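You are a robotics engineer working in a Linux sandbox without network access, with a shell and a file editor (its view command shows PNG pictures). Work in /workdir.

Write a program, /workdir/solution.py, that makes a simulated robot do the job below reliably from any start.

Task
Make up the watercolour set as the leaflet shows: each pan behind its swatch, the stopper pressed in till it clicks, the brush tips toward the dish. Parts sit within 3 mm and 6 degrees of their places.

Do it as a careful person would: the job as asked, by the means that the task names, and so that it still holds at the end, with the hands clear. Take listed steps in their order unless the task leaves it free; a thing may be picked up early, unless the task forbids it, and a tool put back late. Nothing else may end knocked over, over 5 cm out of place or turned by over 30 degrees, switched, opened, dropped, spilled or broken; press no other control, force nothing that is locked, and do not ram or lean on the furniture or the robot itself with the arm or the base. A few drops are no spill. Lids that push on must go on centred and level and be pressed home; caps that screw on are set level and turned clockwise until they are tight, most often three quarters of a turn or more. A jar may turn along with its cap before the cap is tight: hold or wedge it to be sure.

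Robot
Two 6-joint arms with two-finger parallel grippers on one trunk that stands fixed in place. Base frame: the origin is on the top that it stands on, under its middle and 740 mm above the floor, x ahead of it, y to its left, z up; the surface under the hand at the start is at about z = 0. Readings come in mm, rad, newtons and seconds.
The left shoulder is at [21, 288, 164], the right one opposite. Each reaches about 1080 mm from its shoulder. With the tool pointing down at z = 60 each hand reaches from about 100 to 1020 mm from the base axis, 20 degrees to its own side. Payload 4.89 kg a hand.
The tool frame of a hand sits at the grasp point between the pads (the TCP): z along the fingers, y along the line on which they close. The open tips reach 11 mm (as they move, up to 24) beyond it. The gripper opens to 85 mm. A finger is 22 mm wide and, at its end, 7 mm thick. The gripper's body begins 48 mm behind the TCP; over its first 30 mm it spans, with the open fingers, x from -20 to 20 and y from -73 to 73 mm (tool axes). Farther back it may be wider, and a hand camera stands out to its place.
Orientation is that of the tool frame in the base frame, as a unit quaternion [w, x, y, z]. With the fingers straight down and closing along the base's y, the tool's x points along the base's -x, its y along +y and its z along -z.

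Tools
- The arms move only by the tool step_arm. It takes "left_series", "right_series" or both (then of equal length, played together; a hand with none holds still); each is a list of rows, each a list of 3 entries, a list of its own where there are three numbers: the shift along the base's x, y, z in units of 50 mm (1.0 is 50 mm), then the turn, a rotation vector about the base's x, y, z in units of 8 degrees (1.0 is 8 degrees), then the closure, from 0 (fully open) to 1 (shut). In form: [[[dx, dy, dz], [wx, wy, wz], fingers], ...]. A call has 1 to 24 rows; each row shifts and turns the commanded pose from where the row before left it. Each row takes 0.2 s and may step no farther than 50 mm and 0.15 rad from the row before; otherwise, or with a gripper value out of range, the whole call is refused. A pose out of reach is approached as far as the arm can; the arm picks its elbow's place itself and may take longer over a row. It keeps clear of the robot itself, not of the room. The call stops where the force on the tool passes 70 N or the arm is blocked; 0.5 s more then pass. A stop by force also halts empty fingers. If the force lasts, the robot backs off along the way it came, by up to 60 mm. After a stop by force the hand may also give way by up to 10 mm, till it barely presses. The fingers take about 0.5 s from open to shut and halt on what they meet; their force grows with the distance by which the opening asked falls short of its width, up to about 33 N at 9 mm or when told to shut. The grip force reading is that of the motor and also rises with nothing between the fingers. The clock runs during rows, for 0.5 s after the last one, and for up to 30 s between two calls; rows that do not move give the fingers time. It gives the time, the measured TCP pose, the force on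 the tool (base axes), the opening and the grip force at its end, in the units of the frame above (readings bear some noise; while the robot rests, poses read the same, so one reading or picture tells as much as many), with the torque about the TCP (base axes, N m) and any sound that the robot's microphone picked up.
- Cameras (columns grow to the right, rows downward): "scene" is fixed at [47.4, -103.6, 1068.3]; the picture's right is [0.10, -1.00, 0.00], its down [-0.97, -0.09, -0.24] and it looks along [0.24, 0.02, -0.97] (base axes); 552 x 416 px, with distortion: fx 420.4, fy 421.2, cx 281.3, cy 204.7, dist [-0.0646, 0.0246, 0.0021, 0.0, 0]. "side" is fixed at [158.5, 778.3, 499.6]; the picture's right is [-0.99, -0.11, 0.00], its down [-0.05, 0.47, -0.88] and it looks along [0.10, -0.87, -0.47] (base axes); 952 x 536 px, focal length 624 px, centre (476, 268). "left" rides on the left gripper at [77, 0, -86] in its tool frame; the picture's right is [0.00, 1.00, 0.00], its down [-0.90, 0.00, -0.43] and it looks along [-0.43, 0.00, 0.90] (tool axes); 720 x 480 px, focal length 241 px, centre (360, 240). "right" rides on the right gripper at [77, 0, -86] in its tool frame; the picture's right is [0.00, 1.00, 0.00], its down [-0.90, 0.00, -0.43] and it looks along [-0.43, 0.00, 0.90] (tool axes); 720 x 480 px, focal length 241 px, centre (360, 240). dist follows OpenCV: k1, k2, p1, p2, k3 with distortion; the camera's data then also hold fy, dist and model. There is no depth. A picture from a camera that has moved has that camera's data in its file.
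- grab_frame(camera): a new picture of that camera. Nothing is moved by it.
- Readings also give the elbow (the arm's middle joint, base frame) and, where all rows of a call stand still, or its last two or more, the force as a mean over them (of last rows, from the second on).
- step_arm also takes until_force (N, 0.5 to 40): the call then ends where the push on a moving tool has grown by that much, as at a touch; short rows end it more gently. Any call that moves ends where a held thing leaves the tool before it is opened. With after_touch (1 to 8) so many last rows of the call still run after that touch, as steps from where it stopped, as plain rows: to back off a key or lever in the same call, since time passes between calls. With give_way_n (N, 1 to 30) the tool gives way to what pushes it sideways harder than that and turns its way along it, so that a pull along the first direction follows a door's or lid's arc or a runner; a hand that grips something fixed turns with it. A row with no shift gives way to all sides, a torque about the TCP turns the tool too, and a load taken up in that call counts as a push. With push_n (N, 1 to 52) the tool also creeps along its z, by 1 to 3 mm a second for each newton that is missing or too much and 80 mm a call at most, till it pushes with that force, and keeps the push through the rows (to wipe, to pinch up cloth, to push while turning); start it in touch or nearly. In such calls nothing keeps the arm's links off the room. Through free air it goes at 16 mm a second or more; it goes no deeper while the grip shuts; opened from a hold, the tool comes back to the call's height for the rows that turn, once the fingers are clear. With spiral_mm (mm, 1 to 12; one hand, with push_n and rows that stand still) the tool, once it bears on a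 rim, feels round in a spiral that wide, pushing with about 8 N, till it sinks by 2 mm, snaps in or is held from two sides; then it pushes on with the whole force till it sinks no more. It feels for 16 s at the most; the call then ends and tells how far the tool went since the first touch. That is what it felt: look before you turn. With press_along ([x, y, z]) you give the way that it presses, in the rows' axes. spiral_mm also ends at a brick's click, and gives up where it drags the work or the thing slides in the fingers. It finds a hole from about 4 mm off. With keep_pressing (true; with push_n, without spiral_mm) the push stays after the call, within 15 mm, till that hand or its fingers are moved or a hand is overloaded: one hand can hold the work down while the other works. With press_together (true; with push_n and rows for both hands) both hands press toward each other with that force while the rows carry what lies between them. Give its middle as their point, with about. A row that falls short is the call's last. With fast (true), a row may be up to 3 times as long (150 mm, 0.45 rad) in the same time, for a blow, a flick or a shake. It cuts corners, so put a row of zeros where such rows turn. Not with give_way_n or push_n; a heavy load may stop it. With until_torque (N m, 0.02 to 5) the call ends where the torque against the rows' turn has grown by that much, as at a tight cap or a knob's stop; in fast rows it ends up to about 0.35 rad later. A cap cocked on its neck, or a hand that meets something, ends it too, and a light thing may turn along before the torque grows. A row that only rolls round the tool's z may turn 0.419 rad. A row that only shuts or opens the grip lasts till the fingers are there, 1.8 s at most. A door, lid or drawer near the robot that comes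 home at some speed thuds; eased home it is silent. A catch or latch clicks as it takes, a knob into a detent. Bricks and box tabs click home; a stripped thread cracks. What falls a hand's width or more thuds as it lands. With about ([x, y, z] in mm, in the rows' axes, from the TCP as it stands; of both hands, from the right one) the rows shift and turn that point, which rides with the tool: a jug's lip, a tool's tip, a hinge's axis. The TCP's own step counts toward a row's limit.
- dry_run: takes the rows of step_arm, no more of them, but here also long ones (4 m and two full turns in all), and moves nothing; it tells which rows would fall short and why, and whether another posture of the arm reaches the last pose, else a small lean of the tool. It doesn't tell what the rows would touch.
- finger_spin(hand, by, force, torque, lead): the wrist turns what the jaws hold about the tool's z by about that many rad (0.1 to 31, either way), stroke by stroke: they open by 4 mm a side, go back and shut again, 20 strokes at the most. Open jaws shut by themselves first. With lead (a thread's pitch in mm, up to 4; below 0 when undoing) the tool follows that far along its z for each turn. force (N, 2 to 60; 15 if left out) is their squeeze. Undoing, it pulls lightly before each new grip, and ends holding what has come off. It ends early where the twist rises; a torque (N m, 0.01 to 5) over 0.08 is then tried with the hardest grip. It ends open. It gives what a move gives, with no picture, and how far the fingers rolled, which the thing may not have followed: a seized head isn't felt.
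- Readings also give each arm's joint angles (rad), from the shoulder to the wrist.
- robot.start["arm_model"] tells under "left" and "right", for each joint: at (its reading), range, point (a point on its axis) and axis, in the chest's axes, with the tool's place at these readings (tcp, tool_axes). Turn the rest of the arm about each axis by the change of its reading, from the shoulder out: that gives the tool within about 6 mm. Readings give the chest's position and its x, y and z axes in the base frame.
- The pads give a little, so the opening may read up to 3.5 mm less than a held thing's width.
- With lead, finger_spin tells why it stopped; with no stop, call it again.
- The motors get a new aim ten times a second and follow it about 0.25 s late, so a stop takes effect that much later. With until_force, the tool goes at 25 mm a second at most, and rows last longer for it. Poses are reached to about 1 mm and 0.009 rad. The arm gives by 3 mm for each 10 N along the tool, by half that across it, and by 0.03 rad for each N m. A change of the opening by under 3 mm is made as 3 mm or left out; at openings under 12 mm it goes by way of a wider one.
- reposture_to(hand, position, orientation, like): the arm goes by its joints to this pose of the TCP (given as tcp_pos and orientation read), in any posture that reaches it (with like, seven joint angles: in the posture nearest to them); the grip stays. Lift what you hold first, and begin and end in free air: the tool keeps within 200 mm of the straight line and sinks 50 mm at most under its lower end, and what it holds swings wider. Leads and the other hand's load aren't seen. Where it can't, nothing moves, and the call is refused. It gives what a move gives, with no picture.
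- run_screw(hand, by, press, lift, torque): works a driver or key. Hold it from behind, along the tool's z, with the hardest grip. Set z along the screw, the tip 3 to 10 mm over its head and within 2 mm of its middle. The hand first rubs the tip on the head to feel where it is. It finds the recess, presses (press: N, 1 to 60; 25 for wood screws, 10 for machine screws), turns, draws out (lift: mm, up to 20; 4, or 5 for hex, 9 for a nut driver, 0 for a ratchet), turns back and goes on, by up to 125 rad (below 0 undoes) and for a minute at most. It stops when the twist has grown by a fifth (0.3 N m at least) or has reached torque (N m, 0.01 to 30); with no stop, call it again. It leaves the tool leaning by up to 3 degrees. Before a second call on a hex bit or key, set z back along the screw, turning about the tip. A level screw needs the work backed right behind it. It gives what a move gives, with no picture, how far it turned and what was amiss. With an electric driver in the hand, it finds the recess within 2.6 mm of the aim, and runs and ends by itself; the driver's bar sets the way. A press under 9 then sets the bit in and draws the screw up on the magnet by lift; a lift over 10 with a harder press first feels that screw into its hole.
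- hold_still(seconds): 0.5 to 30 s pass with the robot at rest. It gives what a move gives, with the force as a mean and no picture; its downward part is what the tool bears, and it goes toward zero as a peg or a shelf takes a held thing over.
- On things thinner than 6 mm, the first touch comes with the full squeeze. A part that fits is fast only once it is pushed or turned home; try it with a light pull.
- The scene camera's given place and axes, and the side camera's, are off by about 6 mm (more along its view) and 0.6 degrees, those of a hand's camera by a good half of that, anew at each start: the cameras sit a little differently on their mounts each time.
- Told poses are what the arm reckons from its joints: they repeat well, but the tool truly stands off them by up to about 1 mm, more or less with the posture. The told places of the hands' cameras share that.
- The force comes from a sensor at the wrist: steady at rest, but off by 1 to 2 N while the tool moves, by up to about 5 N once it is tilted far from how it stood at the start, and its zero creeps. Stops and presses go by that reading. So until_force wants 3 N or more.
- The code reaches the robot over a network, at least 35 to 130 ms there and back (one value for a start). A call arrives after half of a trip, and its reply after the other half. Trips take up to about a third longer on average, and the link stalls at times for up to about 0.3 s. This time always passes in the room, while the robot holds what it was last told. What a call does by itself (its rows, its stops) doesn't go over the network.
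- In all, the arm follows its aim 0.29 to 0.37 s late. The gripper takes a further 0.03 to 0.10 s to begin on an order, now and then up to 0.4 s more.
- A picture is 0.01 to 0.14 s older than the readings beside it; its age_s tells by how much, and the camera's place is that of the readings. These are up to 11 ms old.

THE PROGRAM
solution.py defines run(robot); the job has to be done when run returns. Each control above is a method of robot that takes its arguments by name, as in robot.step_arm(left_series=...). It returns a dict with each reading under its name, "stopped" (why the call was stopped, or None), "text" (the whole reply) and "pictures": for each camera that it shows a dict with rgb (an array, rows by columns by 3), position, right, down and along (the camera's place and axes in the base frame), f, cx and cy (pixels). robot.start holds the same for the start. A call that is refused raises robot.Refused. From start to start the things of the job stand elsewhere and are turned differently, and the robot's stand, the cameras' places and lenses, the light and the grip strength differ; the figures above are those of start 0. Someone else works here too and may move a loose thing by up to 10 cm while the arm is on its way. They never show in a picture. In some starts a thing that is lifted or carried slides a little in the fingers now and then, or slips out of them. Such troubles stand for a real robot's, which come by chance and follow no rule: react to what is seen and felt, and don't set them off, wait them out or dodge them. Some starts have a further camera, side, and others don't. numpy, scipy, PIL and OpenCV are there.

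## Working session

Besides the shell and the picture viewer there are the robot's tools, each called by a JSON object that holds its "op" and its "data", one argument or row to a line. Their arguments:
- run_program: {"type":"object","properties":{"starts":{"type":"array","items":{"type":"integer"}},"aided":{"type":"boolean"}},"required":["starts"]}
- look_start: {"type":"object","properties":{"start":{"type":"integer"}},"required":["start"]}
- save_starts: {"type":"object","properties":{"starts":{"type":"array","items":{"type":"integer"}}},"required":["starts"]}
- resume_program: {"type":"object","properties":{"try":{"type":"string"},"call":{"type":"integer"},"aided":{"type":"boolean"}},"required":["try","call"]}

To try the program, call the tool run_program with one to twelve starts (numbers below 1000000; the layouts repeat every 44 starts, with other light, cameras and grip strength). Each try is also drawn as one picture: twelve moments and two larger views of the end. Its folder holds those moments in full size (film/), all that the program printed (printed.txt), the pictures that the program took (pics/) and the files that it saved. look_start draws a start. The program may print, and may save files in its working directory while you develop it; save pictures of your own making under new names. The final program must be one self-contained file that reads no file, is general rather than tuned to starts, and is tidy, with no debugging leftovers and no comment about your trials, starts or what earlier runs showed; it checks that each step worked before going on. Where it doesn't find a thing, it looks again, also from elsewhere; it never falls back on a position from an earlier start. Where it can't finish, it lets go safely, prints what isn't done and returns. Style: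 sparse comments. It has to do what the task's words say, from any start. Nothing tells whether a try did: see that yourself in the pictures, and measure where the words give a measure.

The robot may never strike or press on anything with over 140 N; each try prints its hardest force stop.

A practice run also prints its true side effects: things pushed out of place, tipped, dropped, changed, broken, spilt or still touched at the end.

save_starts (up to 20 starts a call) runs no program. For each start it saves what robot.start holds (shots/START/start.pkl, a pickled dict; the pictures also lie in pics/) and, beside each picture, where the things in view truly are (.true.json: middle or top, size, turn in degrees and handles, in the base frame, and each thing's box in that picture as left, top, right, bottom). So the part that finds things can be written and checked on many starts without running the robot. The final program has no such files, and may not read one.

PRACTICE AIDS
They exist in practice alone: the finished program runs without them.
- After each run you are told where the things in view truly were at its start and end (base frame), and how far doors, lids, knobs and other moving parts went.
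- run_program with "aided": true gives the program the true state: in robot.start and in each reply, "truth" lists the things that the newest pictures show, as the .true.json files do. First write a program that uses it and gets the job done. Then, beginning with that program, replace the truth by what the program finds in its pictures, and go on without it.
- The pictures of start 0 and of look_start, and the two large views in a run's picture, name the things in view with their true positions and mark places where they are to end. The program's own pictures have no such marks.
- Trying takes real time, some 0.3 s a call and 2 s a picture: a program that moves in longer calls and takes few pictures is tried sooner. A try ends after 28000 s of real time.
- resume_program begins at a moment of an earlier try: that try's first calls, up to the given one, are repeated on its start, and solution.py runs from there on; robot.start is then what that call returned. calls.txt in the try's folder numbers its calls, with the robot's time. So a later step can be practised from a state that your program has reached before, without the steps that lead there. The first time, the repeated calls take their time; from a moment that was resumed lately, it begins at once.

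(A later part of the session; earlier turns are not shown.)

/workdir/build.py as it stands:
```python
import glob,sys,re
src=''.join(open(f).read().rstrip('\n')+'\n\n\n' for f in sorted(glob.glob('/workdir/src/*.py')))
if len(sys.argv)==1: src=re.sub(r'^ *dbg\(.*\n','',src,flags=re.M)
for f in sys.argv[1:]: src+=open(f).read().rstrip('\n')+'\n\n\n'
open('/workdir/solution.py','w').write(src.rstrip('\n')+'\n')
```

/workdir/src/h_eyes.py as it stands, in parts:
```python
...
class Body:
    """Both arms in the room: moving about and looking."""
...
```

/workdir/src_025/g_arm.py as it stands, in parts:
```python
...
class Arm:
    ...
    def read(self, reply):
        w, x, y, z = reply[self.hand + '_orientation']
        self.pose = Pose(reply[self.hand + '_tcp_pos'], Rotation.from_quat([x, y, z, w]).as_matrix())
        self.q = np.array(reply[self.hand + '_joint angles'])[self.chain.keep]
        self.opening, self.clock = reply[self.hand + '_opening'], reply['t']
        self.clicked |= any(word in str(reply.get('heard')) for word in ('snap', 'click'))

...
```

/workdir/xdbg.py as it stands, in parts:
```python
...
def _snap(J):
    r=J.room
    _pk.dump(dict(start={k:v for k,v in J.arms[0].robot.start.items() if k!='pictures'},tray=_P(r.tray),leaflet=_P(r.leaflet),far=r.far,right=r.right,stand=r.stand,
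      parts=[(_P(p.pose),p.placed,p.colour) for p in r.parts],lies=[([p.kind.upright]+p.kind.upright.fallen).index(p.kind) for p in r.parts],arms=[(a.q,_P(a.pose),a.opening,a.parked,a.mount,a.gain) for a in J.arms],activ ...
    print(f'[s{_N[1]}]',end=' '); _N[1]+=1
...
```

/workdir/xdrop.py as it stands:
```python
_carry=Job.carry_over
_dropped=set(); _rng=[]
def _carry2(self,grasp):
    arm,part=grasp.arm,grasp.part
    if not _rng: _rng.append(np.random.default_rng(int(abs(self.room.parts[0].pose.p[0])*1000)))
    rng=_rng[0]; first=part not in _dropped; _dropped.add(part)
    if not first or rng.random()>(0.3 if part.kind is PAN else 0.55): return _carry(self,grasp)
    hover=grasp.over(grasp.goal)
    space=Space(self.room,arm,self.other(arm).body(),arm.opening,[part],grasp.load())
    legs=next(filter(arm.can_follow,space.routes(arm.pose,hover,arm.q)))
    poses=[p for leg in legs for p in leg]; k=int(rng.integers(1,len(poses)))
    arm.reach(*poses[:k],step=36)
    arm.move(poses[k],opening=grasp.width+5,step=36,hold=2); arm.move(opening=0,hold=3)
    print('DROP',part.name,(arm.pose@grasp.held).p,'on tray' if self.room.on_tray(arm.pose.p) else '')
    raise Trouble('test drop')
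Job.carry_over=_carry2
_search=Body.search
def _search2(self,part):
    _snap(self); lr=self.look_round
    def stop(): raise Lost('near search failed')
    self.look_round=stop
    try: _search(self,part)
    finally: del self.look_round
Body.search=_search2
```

{"op": "run_program", "data": {
  "starts": [6029,8001,8002,8003,8004,8005,8006,8007,8008,8009,8010,8011]
}}

```text
start 6029: the program ran to its end; ended at 697 s after 567 calls; force stops 0; side effects: none; picture: runs/025_start6029/film.png
truly, at the start (base frame, mm): yellow paint pan middle [130.0, 183.0, 8.0], turned -52.0 degrees; orange paint pan middle [128.0, 234.0, 8.0], turned -81.0 degrees; red paint pan middle [316.0, 284.0, 8.0], turned -91.0 degrees; pink paint pan middle [247.0, 380.0, 8.0], turned -85.0 degrees; purple paint pan middle [367.0, 184.0, 8.0], turned -5.0 degrees; blue paint pan middle [197.0, 387.0, 8.0], turned -101.0 degrees; teal paint pan middle [262.0, 280.0, 8.0], turned -63.0 degrees; green paint pan middle [308.0, 183.0, 8.0], turned -118.0 degrees; beige paint pan middle [177.0, 281.0, 8.0], turned -101.0 degrees; brown paint pan middle [256.0, 337.0, 8.0], turned -88.0 degrees; grey paint pan middle [210.0, 169.0, 8.0], turned -114.0 degrees; black paint pan middle [222.0, 231.0, 8.0], turned -131.0 degrees; mixing dish middle [91.0, -235.0, 9.0], turned -93.0 degrees; water pot middle [34.0, -155.0, 21.0], turned 70.0 degrees; brush rest middle [118.0, 65.0, 12.0], turned -164.0 degrees; small cane brush middle [343.0, -252.0, 24.0], turned -90.0 degrees
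truly, at the end (base frame, mm): yellow paint pan middle [319.0, 108.0, 20.0], turned 90.0 degrees; orange paint pan middle [319.0, 81.0, 20.0], turned 90.0 degrees; red paint pan middle [319.0, 54.0, 20.0], turned -90.0 degrees; pink paint pan middle [319.0, 27.0, 20.0], turned -90.0 degrees; purple paint pan middle [319.0, 0.0, 20.0], turned -90.0 degrees; blue paint pan middle [319.0, -27.0, 20.0], turned -90.0 degrees; teal paint pan middle [267.0, 108.0, 20.0], turned 90.0 degrees; green paint pan middle [267.0, 81.0, 20.0], turned -90.0 degrees; beige paint pan middle [267.0, 54.0, 20.0], turned -90.0 degrees; brown paint pan middle [267.0, 27.0, 20.0], turned -90.0 degrees; grey paint pan middle [267.0, 0.0, 20.0], turned -91.0 degrees; black paint pan middle [267.0, -27.0, 20.0], turned 90.0 degrees; mixing dish middle [215.0, -87.0, 21.0], turned -121.0 degrees; water pot middle [303.0, -88.0, 33.0], turned 68.0 degrees; brush rest middle [202.0, 26.0, 24.0], turned -90.0 degrees; small cane brush middle [188.0, 34.0, 36.0], turned -90.0 degrees
                                                                                                                                                                                                                                                                                                                                                                                                                                                                                                                                                                                                                                                                                                                                                                                                                                                                                                                                                                                                                                                                                                                                                                                                                                                                                                                                                                              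                                                                                                                                                                                                                                                                                                                                                                                                                                                                                                                                                                                                                                                                                                                                                                                                                                                                                                                                                                                                                                                                                                                                                                                                                 
end

start 8001: the program ran to its end; ended at 620 s after 516 calls; force stops 0; side effects: none; picture: runs/025_start8001/film.png
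truly, at the start (base frame, mm): yellow paint pan middle [336.0, 166.0, 8.0], turned -101.0 degrees; orange paint pan middle [186.0, 102.0, 8.0], turned -103.0 degrees; red paint pan middle [412.0, 294.0, 8.0], turned 95.0 degrees; pink paint pan middle [479.0, 260.0, 8.0], turned -112.0 degrees; purple paint pan middle [434.0, 179.0, 8.0], turned -102.0 degrees; blue paint pan middle [232.0, 378.0, 8.0], turned -160.0 degrees; teal paint pan middle [361.0, 314.0, 8.0], turned -111.0 degrees; green paint pan middle [422.0, 248.0, 8.0], turned -98.0 degrees; beige paint pan middle [213.0, 185.0, 8.0], turned -72.0 degrees; brown paint pan middle [469.0, 372.0, 8.0], turned -96.0 degrees; grey paint pan middle [271.0, 231.0, 8.0], turned 12.0 degrees; black paint pan middle [352.0, 267.0, 8.0], turned -64.0 degrees; mixing dish middle [269.0, -268.0, 9.0], turned 67.0 degrees; water pot middle [442.0, -377.0, 21.0], turned 29.0 degrees; brush rest middle [568.0, -239.0, 12.0], turned 83.0 degrees; small cane brush middle [443.0, -252.0, 24.0], turned -90.0 degrees
truly, at the end (base frame, mm): yellow paint pan middle [419.0, 108.0, 20.0], turned -90.0 degrees; orange paint pan middle [419.0, 81.0, 20.0], turned -90.0 degrees; red paint pan middle [419.0, 55.0, 20.0], turned -90.0 degrees; pink paint pan middle [419.0, 27.0, 20.0], turned -90.0 degrees; purple paint pan middle [419.0, 0.0, 20.0], turned -90.0 degrees; blue paint pan middle [419.0, -27.0, 20.0], turned -90.0 degrees; teal paint pan middle [367.0, 108.0, 20.0], turned -90.0 degrees; green paint pan middle [367.0, 81.0, 20.0], turned -90.0 degrees; beige paint pan middle [367.0, 54.0, 20.0], turned 90.0 degrees; brown paint pan middle [367.0, 28.0, 20.0], turned -90.0 degrees; grey paint pan middle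 [367.0, 0.0, 20.0], turned -90.0 degrees; black paint pan middle [367.0, -27.0, 20.0], turned -90.0 degrees; mixing dish middle [315.0, -88.0, 21.0], turned -48.0 degrees; water pot middle [404.0, -87.0, 33.0], turned 30.0 degrees; brush rest middle [302.0, 26.0, 24.0], turned -90.0 degrees; small cane brush middle [318.0, 35.0, 36.0], turned -90.0 degrees
                                                                                                                                                                                                                                                                                                                                                                                                                                                                                                                                                                                                                                                                                                                                                                                                                                                                                                                                                                                                                                                                                                                                                                                                                                                                                                                                                                                                                                                                                                                                                                                                                                                                                                                                                                                                                                                                                                                                                                                                                                                                                                                        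                                                                                                                                                                                                                                                                                                                                                                                                                                                                       
end

start 8002: the program ran to its end; ended at 570 s after 490 calls; force stops 0; side effects: none; picture: runs/025_start8002/film.png
truly, at the start (base frame, mm): yellow paint pan middle [304.0, 209.0, 8.0], turned -96.0 degrees; orange paint pan middle [163.0, 282.0, 8.0], turned -90.0 degrees; red paint pan middle [447.0, 239.0, 8.0], turned 122.0 degrees; pink paint pan middle [264.0, 449.0, 8.0], turned -31.0 degrees; purple paint pan middle [358.0, 227.0, 8.0], turned 46.0 degrees; blue paint pan middle [239.0, 270.0, 8.0], turned -99.0 degrees; teal paint pan middle [254.0, 376.0, 8.0], turned -87.0 degrees; green paint pan middle [353.0, 331.0, 8.0], turned -97.0 degrees; beige paint pan middle [156.0, 209.0, 8.0], turned -105.0 degrees; brown paint pan middle [271.0, 319.0, 8.0], turned -91.0 degrees; grey paint pan middle [100.0, 170.0, 8.0], turned -118.0 degrees; black paint pan middle [306.0, 248.0, 8.0], turned -87.0 degrees; mixing dish middle [91.0, -191.0, 9.0], turned 17.0 degrees; water pot middle [445.0, 121.0, 21.0], turned 123.0 degrees; brush rest middle [111.0, 66.0, 12.0], turned -122.0 degrees; small cane brush middle [393.0, -202.0, 24.0], turned -90.0 degrees
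truly, at the end (base frame, mm): yellow paint pan middle [368.0, 158.0, 20.0], turned -90.0 degrees; orange paint pan middle [369.0, 131.0, 20.0], turned -90.0 degrees; red paint pan middle [369.0, 104.0, 20.0], turned -90.0 degrees; pink paint pan middle [369.0, 77.0, 20.0], turned -90.0 degrees; purple paint pan middle [369.0, 50.0, 20.0], turned -90.0 degrees; blue paint pan middle [369.0, 23.0, 20.0], turned -90.0 degrees; teal paint pan middle [317.0, 158.0, 20.0], turned -89.0 degrees; green paint pan middle [317.0, 131.0, 20.0], turned -89.0 degrees; beige paint pan middle [317.0, 104.0, 20.0], turned -90.0 degrees; brown paint pan middle [317.0, 77.0, 20.0], turned -90.0 degrees; grey paint pan middle [317.0, 50.0, 20.0], turned -90.0 degrees; black paint pan middle [317.0, 23.0, 20.0], turned -89.0 degrees; mixing dish middle [265.0, -37.0, 22.0], turned -13.0 degrees; water pot middle [353.0, -39.0, 33.0], turned 94.0 degrees; brush rest middle [252.0, 76.0, 24.0], turned -90.0 degrees; small cane brush middle [268.0, 85.0, 36.0], turned -90.0 degrees
                                                                                                                                                                                                                                                                                                                                                                                                                                                                                                                                                                                                                                                                                                                                                                                                                                                                                                                                                                                                                                                                                                                                                                                                                                                                                                                                                                       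                                                                                                                                                                                                                                                                                                                                                                                                                                                                                                                                                                                                                                                                                                                                                                                                                                                                                                                                                                                                                                                                                                                                                                                                                        
end

start 8003: the program ran to its end; ended at 632 s after 529 calls; force stops 0; side effects: none; picture: runs/025_start8003/film.png
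truly, at the start (base frame, mm): yellow paint pan middle [246.0, 186.0, 8.0], turned -94.0 degrees; orange paint pan middle [371.0, 164.0, 8.0], turned -104.0 degrees; red paint pan middle [496.0, 237.0, 8.0], turned -80.0 degrees; pink paint pan middle [239.0, 356.0, 8.0], turned -92.0 degrees; purple paint pan middle [487.0, 163.0, 8.0], turned -70.0 degrees; blue paint pan middle [345.0, 347.0, 8.0], turned -48.0 degrees; teal paint pan middle [337.0, 283.0, 8.0], turned -88.0 degrees; green paint pan middle [503.0, 119.0, 8.0], turned -72.0 degrees; beige paint pan middle [171.0, 153.0, 8.0], turned -126.0 degrees; brown paint pan middle [556.0, 300.0, 8.0], turned 60.0 degrees; grey paint pan middle [164.0, 78.0, 8.0], turned -9.0 degrees; black paint pan middle [229.0, 121.0, 8.0], turned -89.0 degrees; mixing dish middle [339.0, -219.0, 9.0], turned -111.0 degrees; water pot middle [209.0, -175.0, 21.0], turned 167.0 degrees; brush rest middle [496.0, -75.0, 12.0], turned -57.0 degrees; small cane brush middle [443.0, -252.0, 24.0], turned -90.0 degrees
truly, at the end (base frame, mm): yellow paint pan middle [419.0, 108.0, 20.0], turned 90.0 degrees; orange paint pan middle [419.0, 81.0, 20.0], turned 90.0 degrees; red paint pan middle [419.0, 54.0, 20.0], turned 90.0 degrees; pink paint pan middle [419.0, 27.0, 20.0], turned -90.0 degrees; purple paint pan middle [419.0, 0.0, 20.0], turned -90.0 degrees; blue paint pan middle [419.0, -27.0, 20.0], turned -90.0 degrees; teal paint pan middle [367.0, 108.0, 20.0], turned 90.0 degrees; green paint pan middle [367.0, 81.0, 20.0], turned 91.0 degrees; beige paint pan middle [366.0, 54.0, 20.0], turned 90.0 degrees; brown paint pan middle [367.0, 27.0, 20.0], turned 90.0 degrees; grey paint pan middle [367.0,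 0.0, 20.0], turned -90.0 degrees; black paint pan middle [367.0, -27.0, 20.0], turned -90.0 degrees; mixing dish middle [315.0, -88.0, 21.0], turned 129.0 degrees; water pot middle [404.0, -88.0, 33.0], turned -160.0 degrees; brush rest middle [302.0, 88.0, 24.0], turned 90.0 degrees; small cane brush middle [287.0, 34.0, 36.0], turned -90.0 degrees
                                                                                                                                                                                                                                                                                                                                                                                                                                                                                                                                                                                                                                                                                                                                                                                                                                                                                                                                                                                                                                                                                                                                                                                                                                                                                                                                                                                                                                                                                                                                                                                                                                                                                                                                                                                                                                                                                                                                                                                                                                                                                                                               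                                                                                                                                                                                                                                                                                                                                                                                                                                                                
end

start 8004: the program ran to its end; ended at 595 s after 498 calls; force stops 0; side effects: none; picture: runs/025_start8004/film.png
truly, at the start (base frame, mm): yellow paint pan middle [353.0, 194.0, 8.0], turned -91.0 degrees; orange paint pan middle [232.0, 232.0, 8.0], turned -62.0 degrees; red paint pan middle [407.0, 290.0, 8.0], turned -97.0 degrees; pink paint pan middle [398.0, 381.0, 8.0], turned -103.0 degrees; purple paint pan middle [409.0, 180.0, 8.0], turned -99.0 degrees; blue paint pan middle [182.0, 238.0, 8.0], turned -81.0 degrees; teal paint pan middle [357.0, 293.0, 8.0], turned -76.0 degrees; green paint pan middle [403.0, 242.0, 8.0], turned -28.0 degrees; beige paint pan middle [178.0, 286.0, 8.0], turned -93.0 degrees; brown paint pan middle [461.0, 344.0, 8.0], turned -94.0 degrees; grey paint pan middle [214.0, 91.0, 8.0], turned 102.0 degrees; black paint pan middle [302.0, 208.0, 8.0], turned -87.0 degrees; mixing dish middle [172.0, -235.0, 9.0], turned -121.0 degrees; water pot middle [363.0, -244.0, 21.0], turned 133.0 degrees; brush rest middle [176.0, -94.0, 12.0], turned -120.0 degrees; small cane brush middle [443.0, -252.0, 24.0], turned -90.0 degrees
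truly, at the end (base frame, mm): yellow paint pan middle [418.0, 108.0, 20.0], turned -90.0 degrees; orange paint pan middle [419.0, 81.0, 20.0], turned 90.0 degrees; red paint pan middle [419.0, 54.0, 20.0], turned -90.0 degrees; pink paint pan middle [419.0, 27.0, 20.0], turned -89.0 degrees; purple paint pan middle [419.0, 0.0, 20.0], turned -90.0 degrees; blue paint pan middle [419.0, -27.0, 20.0], turned -89.0 degrees; teal paint pan middle [367.0, 108.0, 20.0], turned 90.0 degrees; green paint pan middle [367.0, 80.0, 20.0], turned 90.0 degrees; beige paint pan middle [367.0, 54.0, 20.0], turned -90.0 degrees; brown paint pan middle [367.0, 27.0, 20.0], turned -90.0 degrees; grey paint pan middle [367.0, 0.0, 20.0], turned 91.0 degrees; black paint pan middle [367.0, -27.0, 20.0], turned -90.0 degrees; mixing dish middle [315.0, -88.0, 21.0], turned 91.0 degrees; water pot middle [404.0, -88.0, 33.0], turned 73.0 degrees; brush rest middle [302.0, 88.0, 24.0], turned -90.0 degrees; small cane brush middle [317.0, 34.0, 36.0], turned -90.0 degrees
                                                                                                                                                                                                                                                                                                                                                                                                                                                                                                                                                                                                                                                                                                                                                                                                                                                                                                                                                                                                                                                                                                                                                                                                                                                                                                                                                                                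                                                                                                                                                                                                                                                                                                                                                                                                                                                                                                                                                                                                                                                                                                                                                                                                                                                                                                                                                                                                                                                                                                                                                                                                               
end

start 8005: the program ran to its end; ended at 583 s after 496 calls; force stops 0; side effects: none; picture: runs/025_start8005/film.png
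truly, at the start (base frame, mm): yellow paint pan middle [171.0, 126.0, 8.0], turned -69.0 degrees; orange paint pan middle [165.0, 238.0, 8.0], turned -115.0 degrees; red paint pan middle [354.0, 339.0, 8.0], turned -91.0 degrees; pink paint pan middle [282.0, 432.0, 8.0], turned -83.0 degrees; purple paint pan middle [383.0, 209.0, 8.0], turned -72.0 degrees; blue paint pan middle [221.0, 275.0, 8.0], turned 95.0 degrees; teal paint pan middle [181.0, 194.0, 8.0], turned -82.0 degrees; green paint pan middle [299.0, 228.0, 8.0], turned -79.0 degrees; beige paint pan middle [291.0, 323.0, 8.0], turned -80.0 degrees; brown paint pan middle [332.0, 384.0, 8.0], turned -97.0 degrees; grey paint pan middle [245.0, 219.0, 8.0], turned -102.0 degrees; black paint pan middle [320.0, 274.0, 8.0], turned -92.0 degrees; mixing dish middle [300.0, -188.0, 9.0], turned 10.0 degrees; water pot middle [164.0, 46.0, 21.0], turned 96.0 degrees; brush rest middle [164.0, -204.0, 12.0], turned -179.0 degrees; small cane brush middle [393.0, -202.0, 24.0], turned -90.0 degrees
truly, at the end (base frame, mm): yellow paint pan middle [369.0, 158.0, 20.0], turned 90.0 degrees; orange paint pan middle [369.0, 131.0, 20.0], turned 89.0 degrees; red paint pan middle [369.0, 104.0, 20.0], turned -91.0 degrees; pink paint pan middle [369.0, 77.0, 20.0], turned -90.0 degrees; purple paint pan middle [369.0, 50.0, 20.0], turned -90.0 degrees; blue paint pan middle [369.0, 23.0, 20.0], turned 91.0 degrees; teal paint pan middle [317.0, 158.0, 20.0], turned 90.0 degrees; green paint pan middle [317.0, 131.0, 20.0], turned 91.0 degrees; beige paint pan middle [317.0, 104.0, 20.0], turned -90.0 degrees; brown paint pan middle [317.0, 77.0, 20.0], turned -90.0 degrees; grey paint pan middle [317.0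, 50.0, 20.0], turned -90.0 degrees; black paint pan middle [317.0, 23.0, 20.0], turned -89.0 degrees; mixing dish middle [265.0, -37.0, 21.0], turned -49.0 degrees; water pot middle [353.0, -38.0, 33.0], turned 66.0 degrees; brush rest middle [252.0, 138.0, 24.0], turned 90.0 degrees; small cane brush middle [267.0, 85.0, 36.0], turned -90.0 degrees
                                                                                                                                                                                                                                                                                                                                                                                                                                                                                                                                                                                                                                                                                                                                                                                                                                                                                                                                                                                                                                                                                                                                                                                                                                                                                                                                                                                                                                                                                                                                                                                                                                                                                                                                                                                                                                                                                                                                                                                                                                                                                                                               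                                                                                                                                                                                                                                                                                                                                                                                                                                                                
end

start 8006: the program ran to its end; ended at 679 s after 549 calls; force stops 0; side effects: none; picture: runs/025_start8006/film.png
truly, at the start (base frame, mm): yellow paint pan middle [346.0, 178.0, 8.0], turned -89.0 degrees; orange paint pan middle [177.0, 149.0, 8.0], turned -90.0 degrees; red paint pan middle [514.0, 249.0, 8.0], turned -106.0 degrees; pink paint pan middle [347.0, 353.0, 8.0], turned 53.0 degrees; purple paint pan middle [487.0, 130.0, 8.0], turned -112.0 degrees; blue paint pan middle [180.0, 209.0, 8.0], turned -78.0 degrees; teal paint pan middle [463.0, 178.0, 8.0], turned -115.0 degrees; green paint pan middle [450.0, 228.0, 8.0], turned -125.0 degrees; beige paint pan middle [372.0, 275.0, 8.0], turned -59.0 degrees; brown paint pan middle [408.0, 374.0, 8.0], turned 103.0 degrees; grey paint pan middle [245.0, 169.0, 8.0], turned -87.0 degrees; black paint pan middle [248.0, 254.0, 8.0], turned -121.0 degrees; mixing dish middle [254.0, -318.0, 9.0], turned -81.0 degrees; water pot middle [500.0, -68.0, 21.0], turned -8.0 degrees; brush rest middle [149.0, -18.0, 12.0], turned 145.0 degrees; small cane brush middle [443.0, -252.0, 24.0], turned -90.0 degrees
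truly, at the end (base frame, mm): yellow paint pan middle [419.0, 108.0, 20.0], turned -90.0 degrees; orange paint pan middle [420.0, 81.0, 20.0], turned 90.0 degrees; red paint pan middle [419.0, 54.0, 20.0], turned -90.0 degrees; pink paint pan middle [419.0, 27.0, 20.0], turned 90.0 degrees; purple paint pan middle [419.0, 0.0, 20.0], turned 90.0 degrees; blue paint pan middle [419.0, -27.0, 20.0], turned -90.0 degrees; teal paint pan middle [367.0, 108.0, 20.0], turned -90.0 degrees; green paint pan middle [367.0, 81.0, 20.0], turned -90.0 degrees; beige paint pan middle [367.0, 54.0, 20.0], turned 90.0 degrees; brown paint pan middle [367.0, 27.0, 20.0], turned 90.0 degrees; grey paint pan middle [367.0, 0.0, 20.0], turned -90.0 degrees; black paint pan middle [367.0, -27.0, 20.0], turned 90.0 degrees; mixing dish middle [316.0, -88.0, 21.0], turned 124.0 degrees; water pot middle [403.0, -87.0, 33.0], turned -64.0 degrees; brush rest middle [302.0, 26.0, 24.0], turned 90.0 degrees; small cane brush middle [318.0, 35.0, 36.0], turned -90.0 degrees
                                                                                                                                                                                                                                                                                                                                                                                                                                                                                                                                                                                                                                                                                                                                                                                                                                                                                                                                                                                                                                                                                                                                                                                                                                                                                                                                                                                 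                                                                                                                                                                                                                                                                                                                                                                                                                                                                                                                                                                                                                                                                                                                                                                                                                                                                                                                                                                                                                                                                                                                                                                                                              
end

start 8007: the program ran to its end; ended at 696 s after 539 calls; force stops 0; side effects: none; picture: runs/025_start8007/film.png
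truly, at the start (base frame, mm): yellow paint pan middle [230.0, 113.0, 8.0], turned -93.0 degrees; orange paint pan middle [359.0, 190.0, 8.0], turned -96.0 degrees; red paint pan middle [507.0, 264.0, 8.0], turned -98.0 degrees; pink paint pan middle [257.0, 231.0, 8.0], turned -87.0 degrees; purple paint pan middle [489.0, 97.0, 8.0], turned -66.0 degrees; blue paint pan middle [158.0, 247.0, 8.0], turned 49.0 degrees; teal paint pan middle [433.0, 296.0, 8.0], turned -91.0 degrees; green paint pan middle [377.0, 278.0, 8.0], turned -179.0 degrees; beige paint pan middle [298.0, 303.0, 8.0], turned -112.0 degrees; brown paint pan middle [475.0, 198.0, 8.0], turned -65.0 degrees; grey paint pan middle [177.0, 106.0, 8.0], turned -110.0 degrees; black paint pan middle [307.0, 240.0, 8.0], turned -123.0 degrees; mixing dish middle [201.0, -212.0, 9.0], turned -109.0 degrees; water pot middle [79.0, -167.0, 21.0], turned -63.0 degrees; brush rest middle [585.0, -277.0, 12.0], turned -79.0 degrees; small cane brush middle [443.0, -252.0, 24.0], turned -90.0 degrees
truly, at the end (base frame, mm): yellow paint pan middle [419.0, 108.0, 20.0], turned -90.0 degrees; orange paint pan middle [419.0, 81.0, 20.0], turned 90.0 degrees; red paint pan middle [419.0, 54.0, 20.0], turned -90.0 degrees; pink paint pan middle [419.0, 27.0, 20.0], turned -90.0 degrees; purple paint pan middle [419.0, 0.0, 20.0], turned -91.0 degrees; blue paint pan middle [419.0, -27.0, 20.0], turned -90.0 degrees; teal paint pan middle [367.0, 108.0, 20.0], turned -90.0 degrees; green paint pan middle [367.0, 81.0, 20.0], turned -90.0 degrees; beige paint pan middle [367.0, 54.0, 20.0], turned -90.0 degrees; brown paint pan middle [367.0, 27.0, 20.0], turned -90.0 degrees; grey paint pan middle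 [367.0, 0.0, 20.0], turned -90.0 degrees; black paint pan middle [367.0, -27.0, 20.0], turned 90.0 degrees; mixing dish middle [315.0, -88.0, 21.0], turned 130.0 degrees; water pot middle [403.0, -88.0, 33.0], turned -33.0 degrees; brush rest middle [302.0, 88.0, 24.0], turned 90.0 degrees; small cane brush middle [317.0, 35.0, 36.0], turned -90.0 degrees
                                                                                                                                                                                                                                                                                                                                                                                                                                                                                                                                                                                                                                                                                                                                                                                                                                                                                                                                                                                                                                                                                                                                                                                                                                                                                                                                                                                                                                                                                                                                                                                                                                                                                                                                                                                                                                                                                                                                                                                                                                                                                                                         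                                                                                                                                                                                                                                                                                                                                                                                                                                                                      
end

start 8008: the program ran to its end; ended at 630 s after 537 calls; force stops 0; side effects: none; picture: runs/025_start8008/film.png
truly, at the start (base frame, mm): yellow paint pan middle [303.0, 108.0, 8.0], turned -90.0 degrees; orange paint pan middle [125.0, 102.0, 8.0], turned -122.0 degrees; red paint pan middle [378.0, 218.0, 8.0], turned -89.0 degrees; pink paint pan middle [309.0, 329.0, 8.0], turned -88.0 degrees; purple paint pan middle [343.0, 125.0, 8.0], turned -180.0 degrees; blue paint pan middle [358.0, 334.0, 8.0], turned -121.0 degrees; teal paint pan middle [243.0, 168.0, 8.0], turned -89.0 degrees; green paint pan middle [371.0, 169.0, 8.0], turned -94.0 degrees; beige paint pan middle [177.0, 176.0, 8.0], turned -57.0 degrees; brown paint pan middle [246.0, 262.0, 8.0], turned -127.0 degrees; grey paint pan middle [110.0, 35.0, 8.0], turned -86.0 degrees; black paint pan middle [226.0, 114.0, 8.0], turned -68.0 degrees; mixing dish middle [237.0, -353.0, 9.0], turned -178.0 degrees; water pot middle [250.0, -462.0, 21.0], turned 8.0 degrees; brush rest middle [260.0, -231.0, 12.0], turned -28.0 degrees; small cane brush middle [393.0, -302.0, 24.0], turned -90.0 degrees
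truly, at the end (base frame, mm): yellow paint pan middle [368.0, 58.0, 20.0], turned -90.0 degrees; orange paint pan middle [368.0, 31.0, 20.0], turned 90.0 degrees; red paint pan middle [369.0, 5.0, 20.0], turned 90.0 degrees; pink paint pan middle [368.0, -23.0, 20.0], turned -89.0 degrees; purple paint pan middle [368.0, -49.0, 20.0], turned 90.0 degrees; blue paint pan middle [369.0, -77.0, 20.0], turned 90.0 degrees; teal paint pan middle [316.0, 58.0, 20.0], turned 90.0 degrees; green paint pan middle [316.0, 31.0, 20.0], turned 90.0 degrees; beige paint pan middle [316.0, 4.0, 20.0], turned 91.0 degrees; brown paint pan middle [317.0, -23.0, 20.0], turned -90.0 degrees; grey paint pan middle [317.0, -50.0, 20.0], turned -90.0 degrees; black paint pan middle [317.0, -77.0, 20.0], turned -90.0 degrees; mixing dish middle [266.0, -138.0, 22.0], turned 151.0 degrees; water pot middle [353.0, -137.0, 33.0], turned 33.0 degrees; brush rest middle [252.0, -25.0, 24.0], turned 90.0 degrees; small cane brush middle [267.0, -16.0, 36.0], turned -90.0 degrees
                                                                                                                                                                                                                                                                                                                                                                                                                                                                                                                                                                                                                                                                                                                                                                                                                                                                                                                                                                                                                                                                                                                                                                                                                                                                                                                                                                             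                                                                                                                                                                                                                                                                                                                                                                                                                                                                                                                                                                                                                                                                                                                                                                                                                                                                                                                                                                                                                                                                                                                                                                                                                  
end

start 8009: the program ran to its end; ended at 703 s after 560 calls; force stops 0; side effects: none; picture: runs/025_start8009/film.png
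truly, at the start (base frame, mm): yellow paint pan middle [130.0, 183.0, 8.0], turned -52.0 degrees; orange paint pan middle [128.0, 234.0, 8.0], turned -81.0 degrees; red paint pan middle [316.0, 284.0, 8.0], turned -91.0 degrees; pink paint pan middle [247.0, 380.0, 8.0], turned -85.0 degrees; purple paint pan middle [367.0, 184.0, 8.0], turned -5.0 degrees; blue paint pan middle [197.0, 387.0, 8.0], turned -101.0 degrees; teal paint pan middle [262.0, 280.0, 8.0], turned -63.0 degrees; green paint pan middle [308.0, 183.0, 8.0], turned -118.0 degrees; beige paint pan middle [177.0, 281.0, 8.0], turned -101.0 degrees; brown paint pan middle [256.0, 337.0, 8.0], turned -88.0 degrees; grey paint pan middle [210.0, 169.0, 8.0], turned -114.0 degrees; black paint pan middle [222.0, 231.0, 8.0], turned -131.0 degrees; mixing dish middle [91.0, -235.0, 9.0], turned -93.0 degrees; water pot middle [34.0, -155.0, 21.0], turned 70.0 degrees; brush rest middle [118.0, 65.0, 12.0], turned -164.0 degrees; small cane brush middle [343.0, -252.0, 24.0], turned -90.0 degrees
truly, at the end (base frame, mm): yellow paint pan middle [319.0, 108.0, 20.0], turned 90.0 degrees; orange paint pan middle [319.0, 81.0, 20.0], turned 90.0 degrees; red paint pan middle [319.0, 54.0, 20.0], turned -90.0 degrees; pink paint pan middle [319.0, 27.0, 20.0], turned -90.0 degrees; purple paint pan middle [319.0, 0.0, 20.0], turned -90.0 degrees; blue paint pan middle [319.0, -27.0, 20.0], turned -90.0 degrees; teal paint pan middle [267.0, 108.0, 20.0], turned 90.0 degrees; green paint pan middle [267.0, 81.0, 20.0], turned -90.0 degrees; beige paint pan middle [267.0, 54.0, 20.0], turned -91.0 degrees; brown paint pan middle [267.0, 27.0, 20.0], turned -89.0 degrees; grey paint pan middle [267.0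, 0.0, 20.0], turned -89.0 degrees; black paint pan middle [267.0, -27.0, 20.0], turned 91.0 degrees; mixing dish middle [215.0, -88.0, 21.0], turned -121.0 degrees; water pot middle [303.0, -87.0, 33.0], turned 70.0 degrees; brush rest middle [202.0, 88.0, 24.0], turned -90.0 degrees; small cane brush middle [217.0, 34.0, 36.0], turned -90.0 degrees
                                                                                                                                                                                                                                                                                                                                                                                                                                                                                                                                                                                                                                                                                                                                                                                                                                                                                                                                                                                                                                                                                                                                                                                                                                                                                                                                                                                                                                                                                                                                                                                                                                                                                                                                                                                                                                                                                                                                                                                                                                                                                                                               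                                                                                                                                                                                                                                                                                                                                                                                                                                                                
end

start 8010: the program ran to its end; ended at 619 s after 510 calls; force stops 0; side effects: none; picture: runs/025_start8010/film.png
truly, at the start (base frame, mm): yellow paint pan middle [367.0, 169.0, 8.0], turned 144.0 degrees; orange paint pan middle [225.0, 261.0, 8.0], turned -84.0 degrees; red paint pan middle [454.0, 290.0, 8.0], turned -61.0 degrees; pink paint pan middle [359.0, 359.0, 8.0], turned 35.0 degrees; purple paint pan middle [447.0, 183.0, 8.0], turned -80.0 degrees; blue paint pan middle [275.0, 330.0, 8.0], turned -134.0 degrees; teal paint pan middle [388.0, 285.0, 8.0], turned -86.0 degrees; green paint pan middle [433.0, 236.0, 8.0], turned -97.0 degrees; beige paint pan middle [210.0, 166.0, 8.0], turned -129.0 degrees; brown paint pan middle [516.0, 353.0, 8.0], turned -112.0 degrees; grey paint pan middle [294.0, 210.0, 8.0], turned -64.0 degrees; black paint pan middle [324.0, 264.0, 8.0], turned -154.0 degrees; mixing dish middle [205.0, -269.0, 9.0], turned -87.0 degrees; water pot middle [187.0, -21.0, 21.0], turned -104.0 degrees; brush rest middle [160.0, -102.0, 12.0], turned -80.0 degrees; small cane brush middle [443.0, -252.0, 24.0], turned -90.0 degrees
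truly, at the end (base frame, mm): yellow paint pan middle [419.0, 108.0, 20.0], turned -91.0 degrees; orange paint pan middle [419.0, 81.0, 20.0], turned 90.0 degrees; red paint pan middle [419.0, 54.0, 20.0], turned 90.0 degrees; pink paint pan middle [419.0, 27.0, 20.0], turned -90.0 degrees; purple paint pan middle [419.0, 0.0, 20.0], turned -90.0 degrees; blue paint pan middle [419.0, -27.0, 20.0], turned -90.0 degrees; teal paint pan middle [367.0, 108.0, 20.0], turned 90.0 degrees; green paint pan middle [367.0, 81.0, 20.0], turned 90.0 degrees; beige paint pan middle [367.0, 54.0, 20.0], turned -90.0 degrees; brown paint pan middle [367.0, 27.0, 20.0], turned -90.0 degrees; grey paint pan middle [367.0, 0.0, 20.0], turned -90.0 degrees; black paint pan middle [367.0, -27.0, 20.0], turned 90.0 degrees; mixing dish middle [315.0, -87.0, 21.0], turned 94.0 degrees; water pot middle [403.0, -87.0, 33.0], turned -106.0 degrees; brush rest middle [302.0, 88.0, 24.0], turned 90.0 degrees; small cane brush middle [317.0, 35.0, 36.0], turned -89.0 degrees
                                                                                                                                                                                                                                                                                                                                                                                                                                                                                                                                                                                                                                                                                                                                                                                                                                                                                                                                                                                                                                                                                                                                                                                                                                                                                                                                                                                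                                                                                                                                                                                                                                                                                                                                                                                                                                                                                                                                                                                                                                                                                                                                                                                                                                                                                                                                                                                                                                                                                                                                                                                                               
end

start 8011: the program ran to its end; ended at 606 s after 491 calls; force stops 0; side effects: none; picture: runs/025_start8011/film.png
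truly, at the start (base frame, mm): yellow paint pan middle [486.0, 102.0, 8.0], turned -130.0 degrees; orange paint pan middle [292.0, 230.0, 8.0], turned -77.0 degrees; red paint pan middle [359.0, 184.0, 8.0], turned -129.0 degrees; pink paint pan middle [242.0, 229.0, 8.0], turned -98.0 degrees; purple paint pan middle [461.0, 170.0, 8.0], turned -113.0 degrees; blue paint pan middle [274.0, 341.0, 8.0], turned -105.0 degrees; teal paint pan middle [359.0, 300.0, 8.0], turned 22.0 degrees; green paint pan middle [415.0, 268.0, 8.0], turned -73.0 degrees; beige paint pan middle [172.0, 181.0, 8.0], turned -72.0 degrees; brown paint pan middle [471.0, 309.0, 8.0], turned -68.0 degrees; grey paint pan middle [232.0, 87.0, 8.0], turned -92.0 degrees; black paint pan middle [283.0, 155.0, 8.0], turned -88.0 degrees; mixing dish middle [217.0, -323.0, 9.0], turned -107.0 degrees; water pot middle [219.0, -217.0, 21.0], turned 131.0 degrees; brush rest middle [350.0, -367.0, 12.0], turned 90.0 degrees; small cane brush middle [443.0, -252.0, 24.0], turned -90.0 degrees
truly, at the end (base frame, mm): yellow paint pan middle [419.0, 108.0, 20.0], turned -90.0 degrees; orange paint pan middle [419.0, 81.0, 20.0], turned 90.0 degrees; red paint pan middle [419.0, 54.0, 20.0], turned -90.0 degrees; pink paint pan middle [419.0, 27.0, 20.0], turned -90.0 degrees; purple paint pan middle [419.0, 0.0, 20.0], turned 90.0 degrees; blue paint pan middle [419.0, -27.0, 20.0], turned 90.0 degrees; teal paint pan middle [367.0, 108.0, 20.0], turned 90.0 degrees; green paint pan middle [367.0, 81.0, 20.0], turned 90.0 degrees; beige paint pan middle [367.0, 54.0, 20.0], turned 91.0 degrees; brown paint pan middle [367.0, 27.0, 20.0], turned -90.0 degrees; grey paint pan middle [367.0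, 0.0, 20.0], turned -90.0 degrees; black paint pan middle [367.0, -27.0, 20.0], turned -90.0 degrees; mixing dish middle [316.0, -87.0, 22.0], turned -78.0 degrees; water pot middle [403.0, -87.0, 33.0], turned 37.0 degrees; brush rest middle [302.0, 88.0, 24.0], turned -90.0 degrees; small cane brush middle [317.0, 34.0, 36.0], turned -90.0 degrees
                                                                                                                                                                                                                                                                                                                                                                                                                                                                                                                                                                                                                                                                                                                                                                                                                                                                                                                                                                                                                                                                                                                                                                                                                                                                                                                                                                                                                                                                                                                                                                                                                                                                                                                                                                                                                                                                                                                                                                                                                                                                                                                               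                                                                                                                                                                                                                                                                                                                                                                                                                                                                
end
```

```bash
cd /workdir && N=14 python st.py 025; grep -c "The set is made up" runs/025_*/printed.txt | tr '\n' ' '
```

```text
== 025_start6029 retries 2/19
    v22 red pan hand 1.0 slid [ 0.  -0.  -2.1] [ 0. -0. -0.]
    v56 grey pan pre 0.0 [0. 0.]
    v56 (left,180,0p0) grey pan: the grey pan is not where it was
    v97 (right,180,0p0) The set is made up.
== 025_start8001 retries 2/19
    v16 orange pan pre 0.0 [0. 0.]
    v16 (right,0,0p0) orange pan: the orange pan is not where it was
    v94 (right,180,0p0) The set is made up.
== 025_start8002 retries 0/19
    v88 (right,180,0p0) The set is made up.
== 025_start8003 retries 5/19
    v26 red pan down 3
    v95 (right,180,0p0) The set is made up.
== 025_start8004 retries 3/19
    v92 (right,180,0p0) The set is made up.
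== 025_start8005 retries 2/19
    v84 back brush tray 0.93 [-2.3  0.9  0. ]
    v90 (right,180,0p0) The set is made up.
== 025_start8006 retries 1/19
    v42 green pan hand 1.0 slid [-0.  -0.1 -1.5] [ 0.  0. -0.]
    v56 black pan pre 0.0 [0. 0.]
    v56 (right,0,0p0) black pan: the black pan is not where it was
    v77 STOP 482.8 [ 309.6 -205.9   60. ] stopped in row 3 (right hand): the held thing left the tool; the commanded pose is now the measured one
    v77 (right,-90,0p0) left rest: stopped in row 3 (right hand): the held thing left the tool; the commanded pose is now the measured one
    v80 (right,-90,0p0) fallen left rest [24. 62. 14.] [ 307.48 -227.08    0.  ] -103.55 0.0 0.93 [-0.03  0.61]
    v90 STOP 583.0 [152.2 -17.6  82.3] stopped in row 1 (left hand): the held thing left the tool; the commanded pose is now the measured one
    v90 (left,90,0p0) right rest: stopped in row 1 (left hand): the held thing left the tool; the commanded pose is now the measured one
    v105 (right,180,0p0) The set is made up.
== 025_start8007 retries 2/19
    v26 pink pan hand 1.0 slid [-0.  -0.  -2.3] [-0.  0.  0.]
    v34 blue pan hand 1.0 slid [ 0.  -0.  -2.2] [ 0. -0. -0.]
    v64 pot hand 0.85 slid [ 0.2 -0.1 -9.1] [-0. -0.  0.]
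    v75 STOP 526.1 [ 531.  -136.4  123.6] stopped in row 10 (right hand): the held thing left the tool; the commanded pose is now the measured one
    v75 (right,-90,0p0) left rest: stopped in row 10 (right hand): the held thing left the tool; the commanded pose is now the measured one
    v78 (right,-90,0p0) fallen left rest [24. 62. 14.] [ 516.04 -134.1    -0.  ] -168.21 0.0 0.87 [-0.02  0.54]
    v99 (right,180,0p0) The set is made up.
== 025_start8008 retries 7/19
    v32 purple pan hand 1.0 slid [ 0. -0. -5.] [ 0. -0. -0.]
    v97 (right,180,0p0) The set is made up.
== 025_start8009 retries 3/19
    v73 dish hand 0.83 slid [-0.  -0.  -6.6] [ 0.  0. -0.]
    v96 (right,180,0p0) The set is made up.
== 025_start8010 retries 2/19
    v24 (left,0,0p0) pink pan: the fingers missed the pink pan
    v94 (right,180,0p0) The set is made up.
== 025_start8011 retries 0/19
    v88 (right,180,0p0) The set is made up.
runs/025_start6029/printed.txt:1 runs/025_start8001/printed.txt:1 runs/025_start8002/printed.txt:1 runs/025_start8003/printed.txt:1 runs/025_start8004/printed.txt:1 runs/025_start8005/printed.txt:1 runs/025_start8006/printed.txt:1 runs/025_start8007/printed.txt:1 runs/025_start8008/printed.txt:1 runs/025_start8009/printed.txt:1 runs/025_start8010/printed.txt:1 runs/025_start8011/printed.txt:1 
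```

```bash
cd /workdir && for r in 014 015 016 019 020 021 023 025; do for f in runs/${r}_*/printed.txt; do sed 's/\[[vs][0-9]*\] //g' $f | grep -E "^[a-z ]+: .*(left the tool|slipped out)" | cut -c1-50 | sed "s|^|${f:5:14} |"; done; done; echo; for r in 016 019 020 021 025; do cat runs/${r}_*/printed.txt; done | sed 's/\[[vs][0-9]*\] //g' | awk '/^plan/{n=$2; if($3=="pan"||$3=="rest"||$3=="brush")n=$3; c[n]++; first=1} /hand .* slid/{ if(first){ s=$0; sub(/.*slid \[/,"",s); sub(/\].*/,"",s); split(s,a," "); if(a[3]<-1.2) k[n]++; first=0}} END{for(n in c) print n,c[n],k[n]+0}'
```

```text
014_start1/pri pink pan: stopped in row 3 (left hand): the held t
014_start6/pri grey pan: stopped in row 3 (left hand): the held t
016_start23/pr right rest: stopped in row 3 (right hand): the hel
020_start67/pr pot: stopped in row 8 (right hand): the held thing
023_start6029/ black pan: stopped in row 18 (right hand): the hel
023_start6029/ right rest: stopped in row 4 (right hand): the hel
025_start8006/ left rest: stopped in row 3 (right hand): the held
025_start8006/ right rest: stopped in row 1 (left hand): the held
025_start8007/ left rest: stopped in row 10 (right hand): the hel

pan 610 13
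dish 49 1
rest 103 1
stopper 49 0
pot 51 2
brush 96 2
```

View /workdir/runs/025_start8007/film.png

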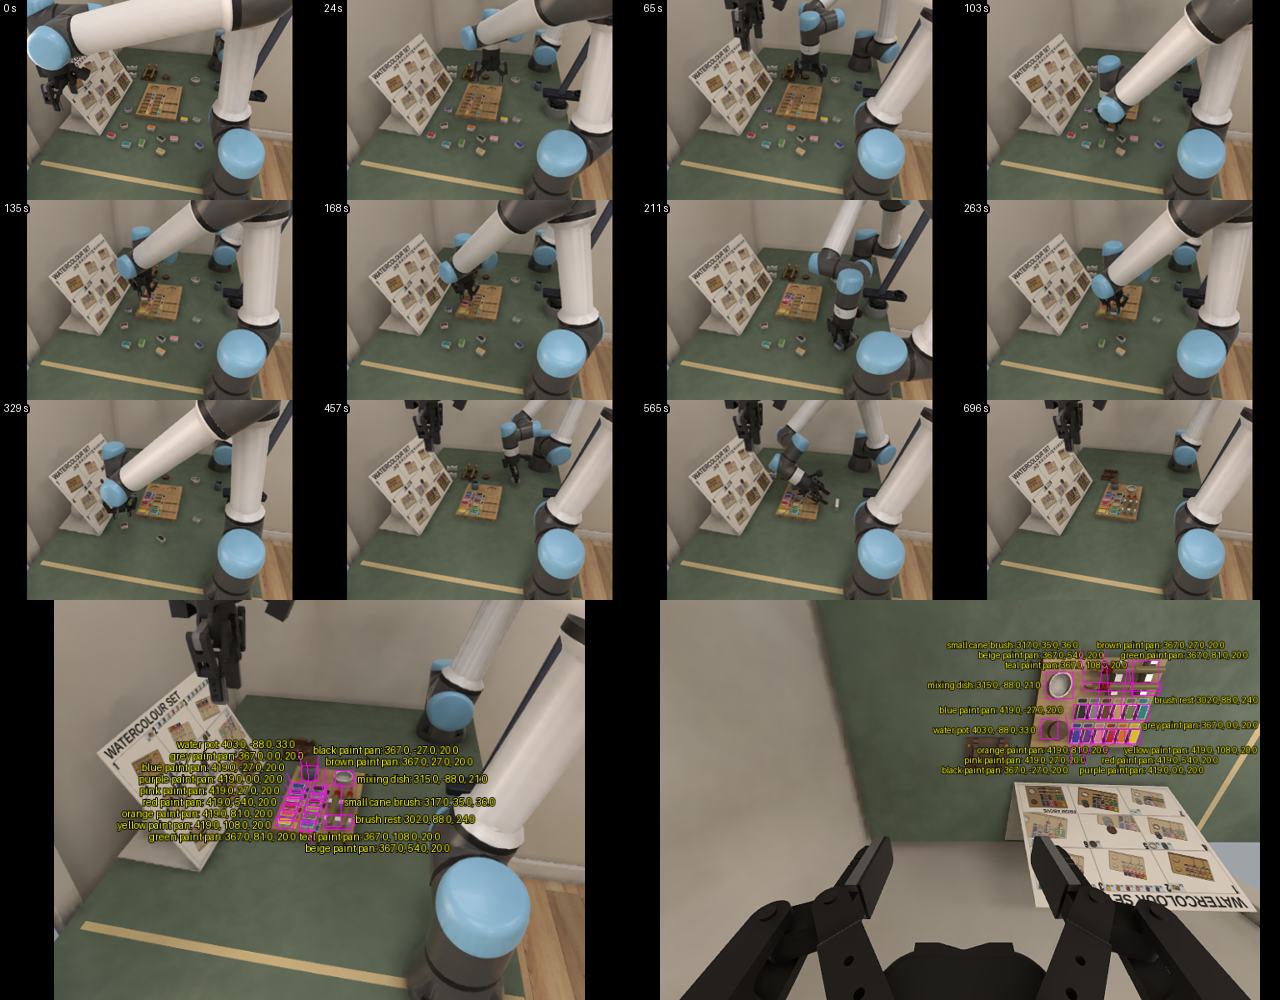

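```bash
cd /workdir && python - <<'EOF'
s=open('xdrop.py').read()
i=s.index('_search=Body.search')
s=s[:i]+'''_search=Body.search
def _search2(self,part):
    _snap(self); _search(self,part)
Body.search=_search2
'''
s=s.replace("(0.3 if part.kind is PAN else 0.55)","(0.15 if part.kind is PAN else 0.7 if part.kind is REST else 0.25)")
open('xdrop.py','w').write(s)
EOF
python build.py xdbg.py xdrop.py
```

```text
(no output)
```

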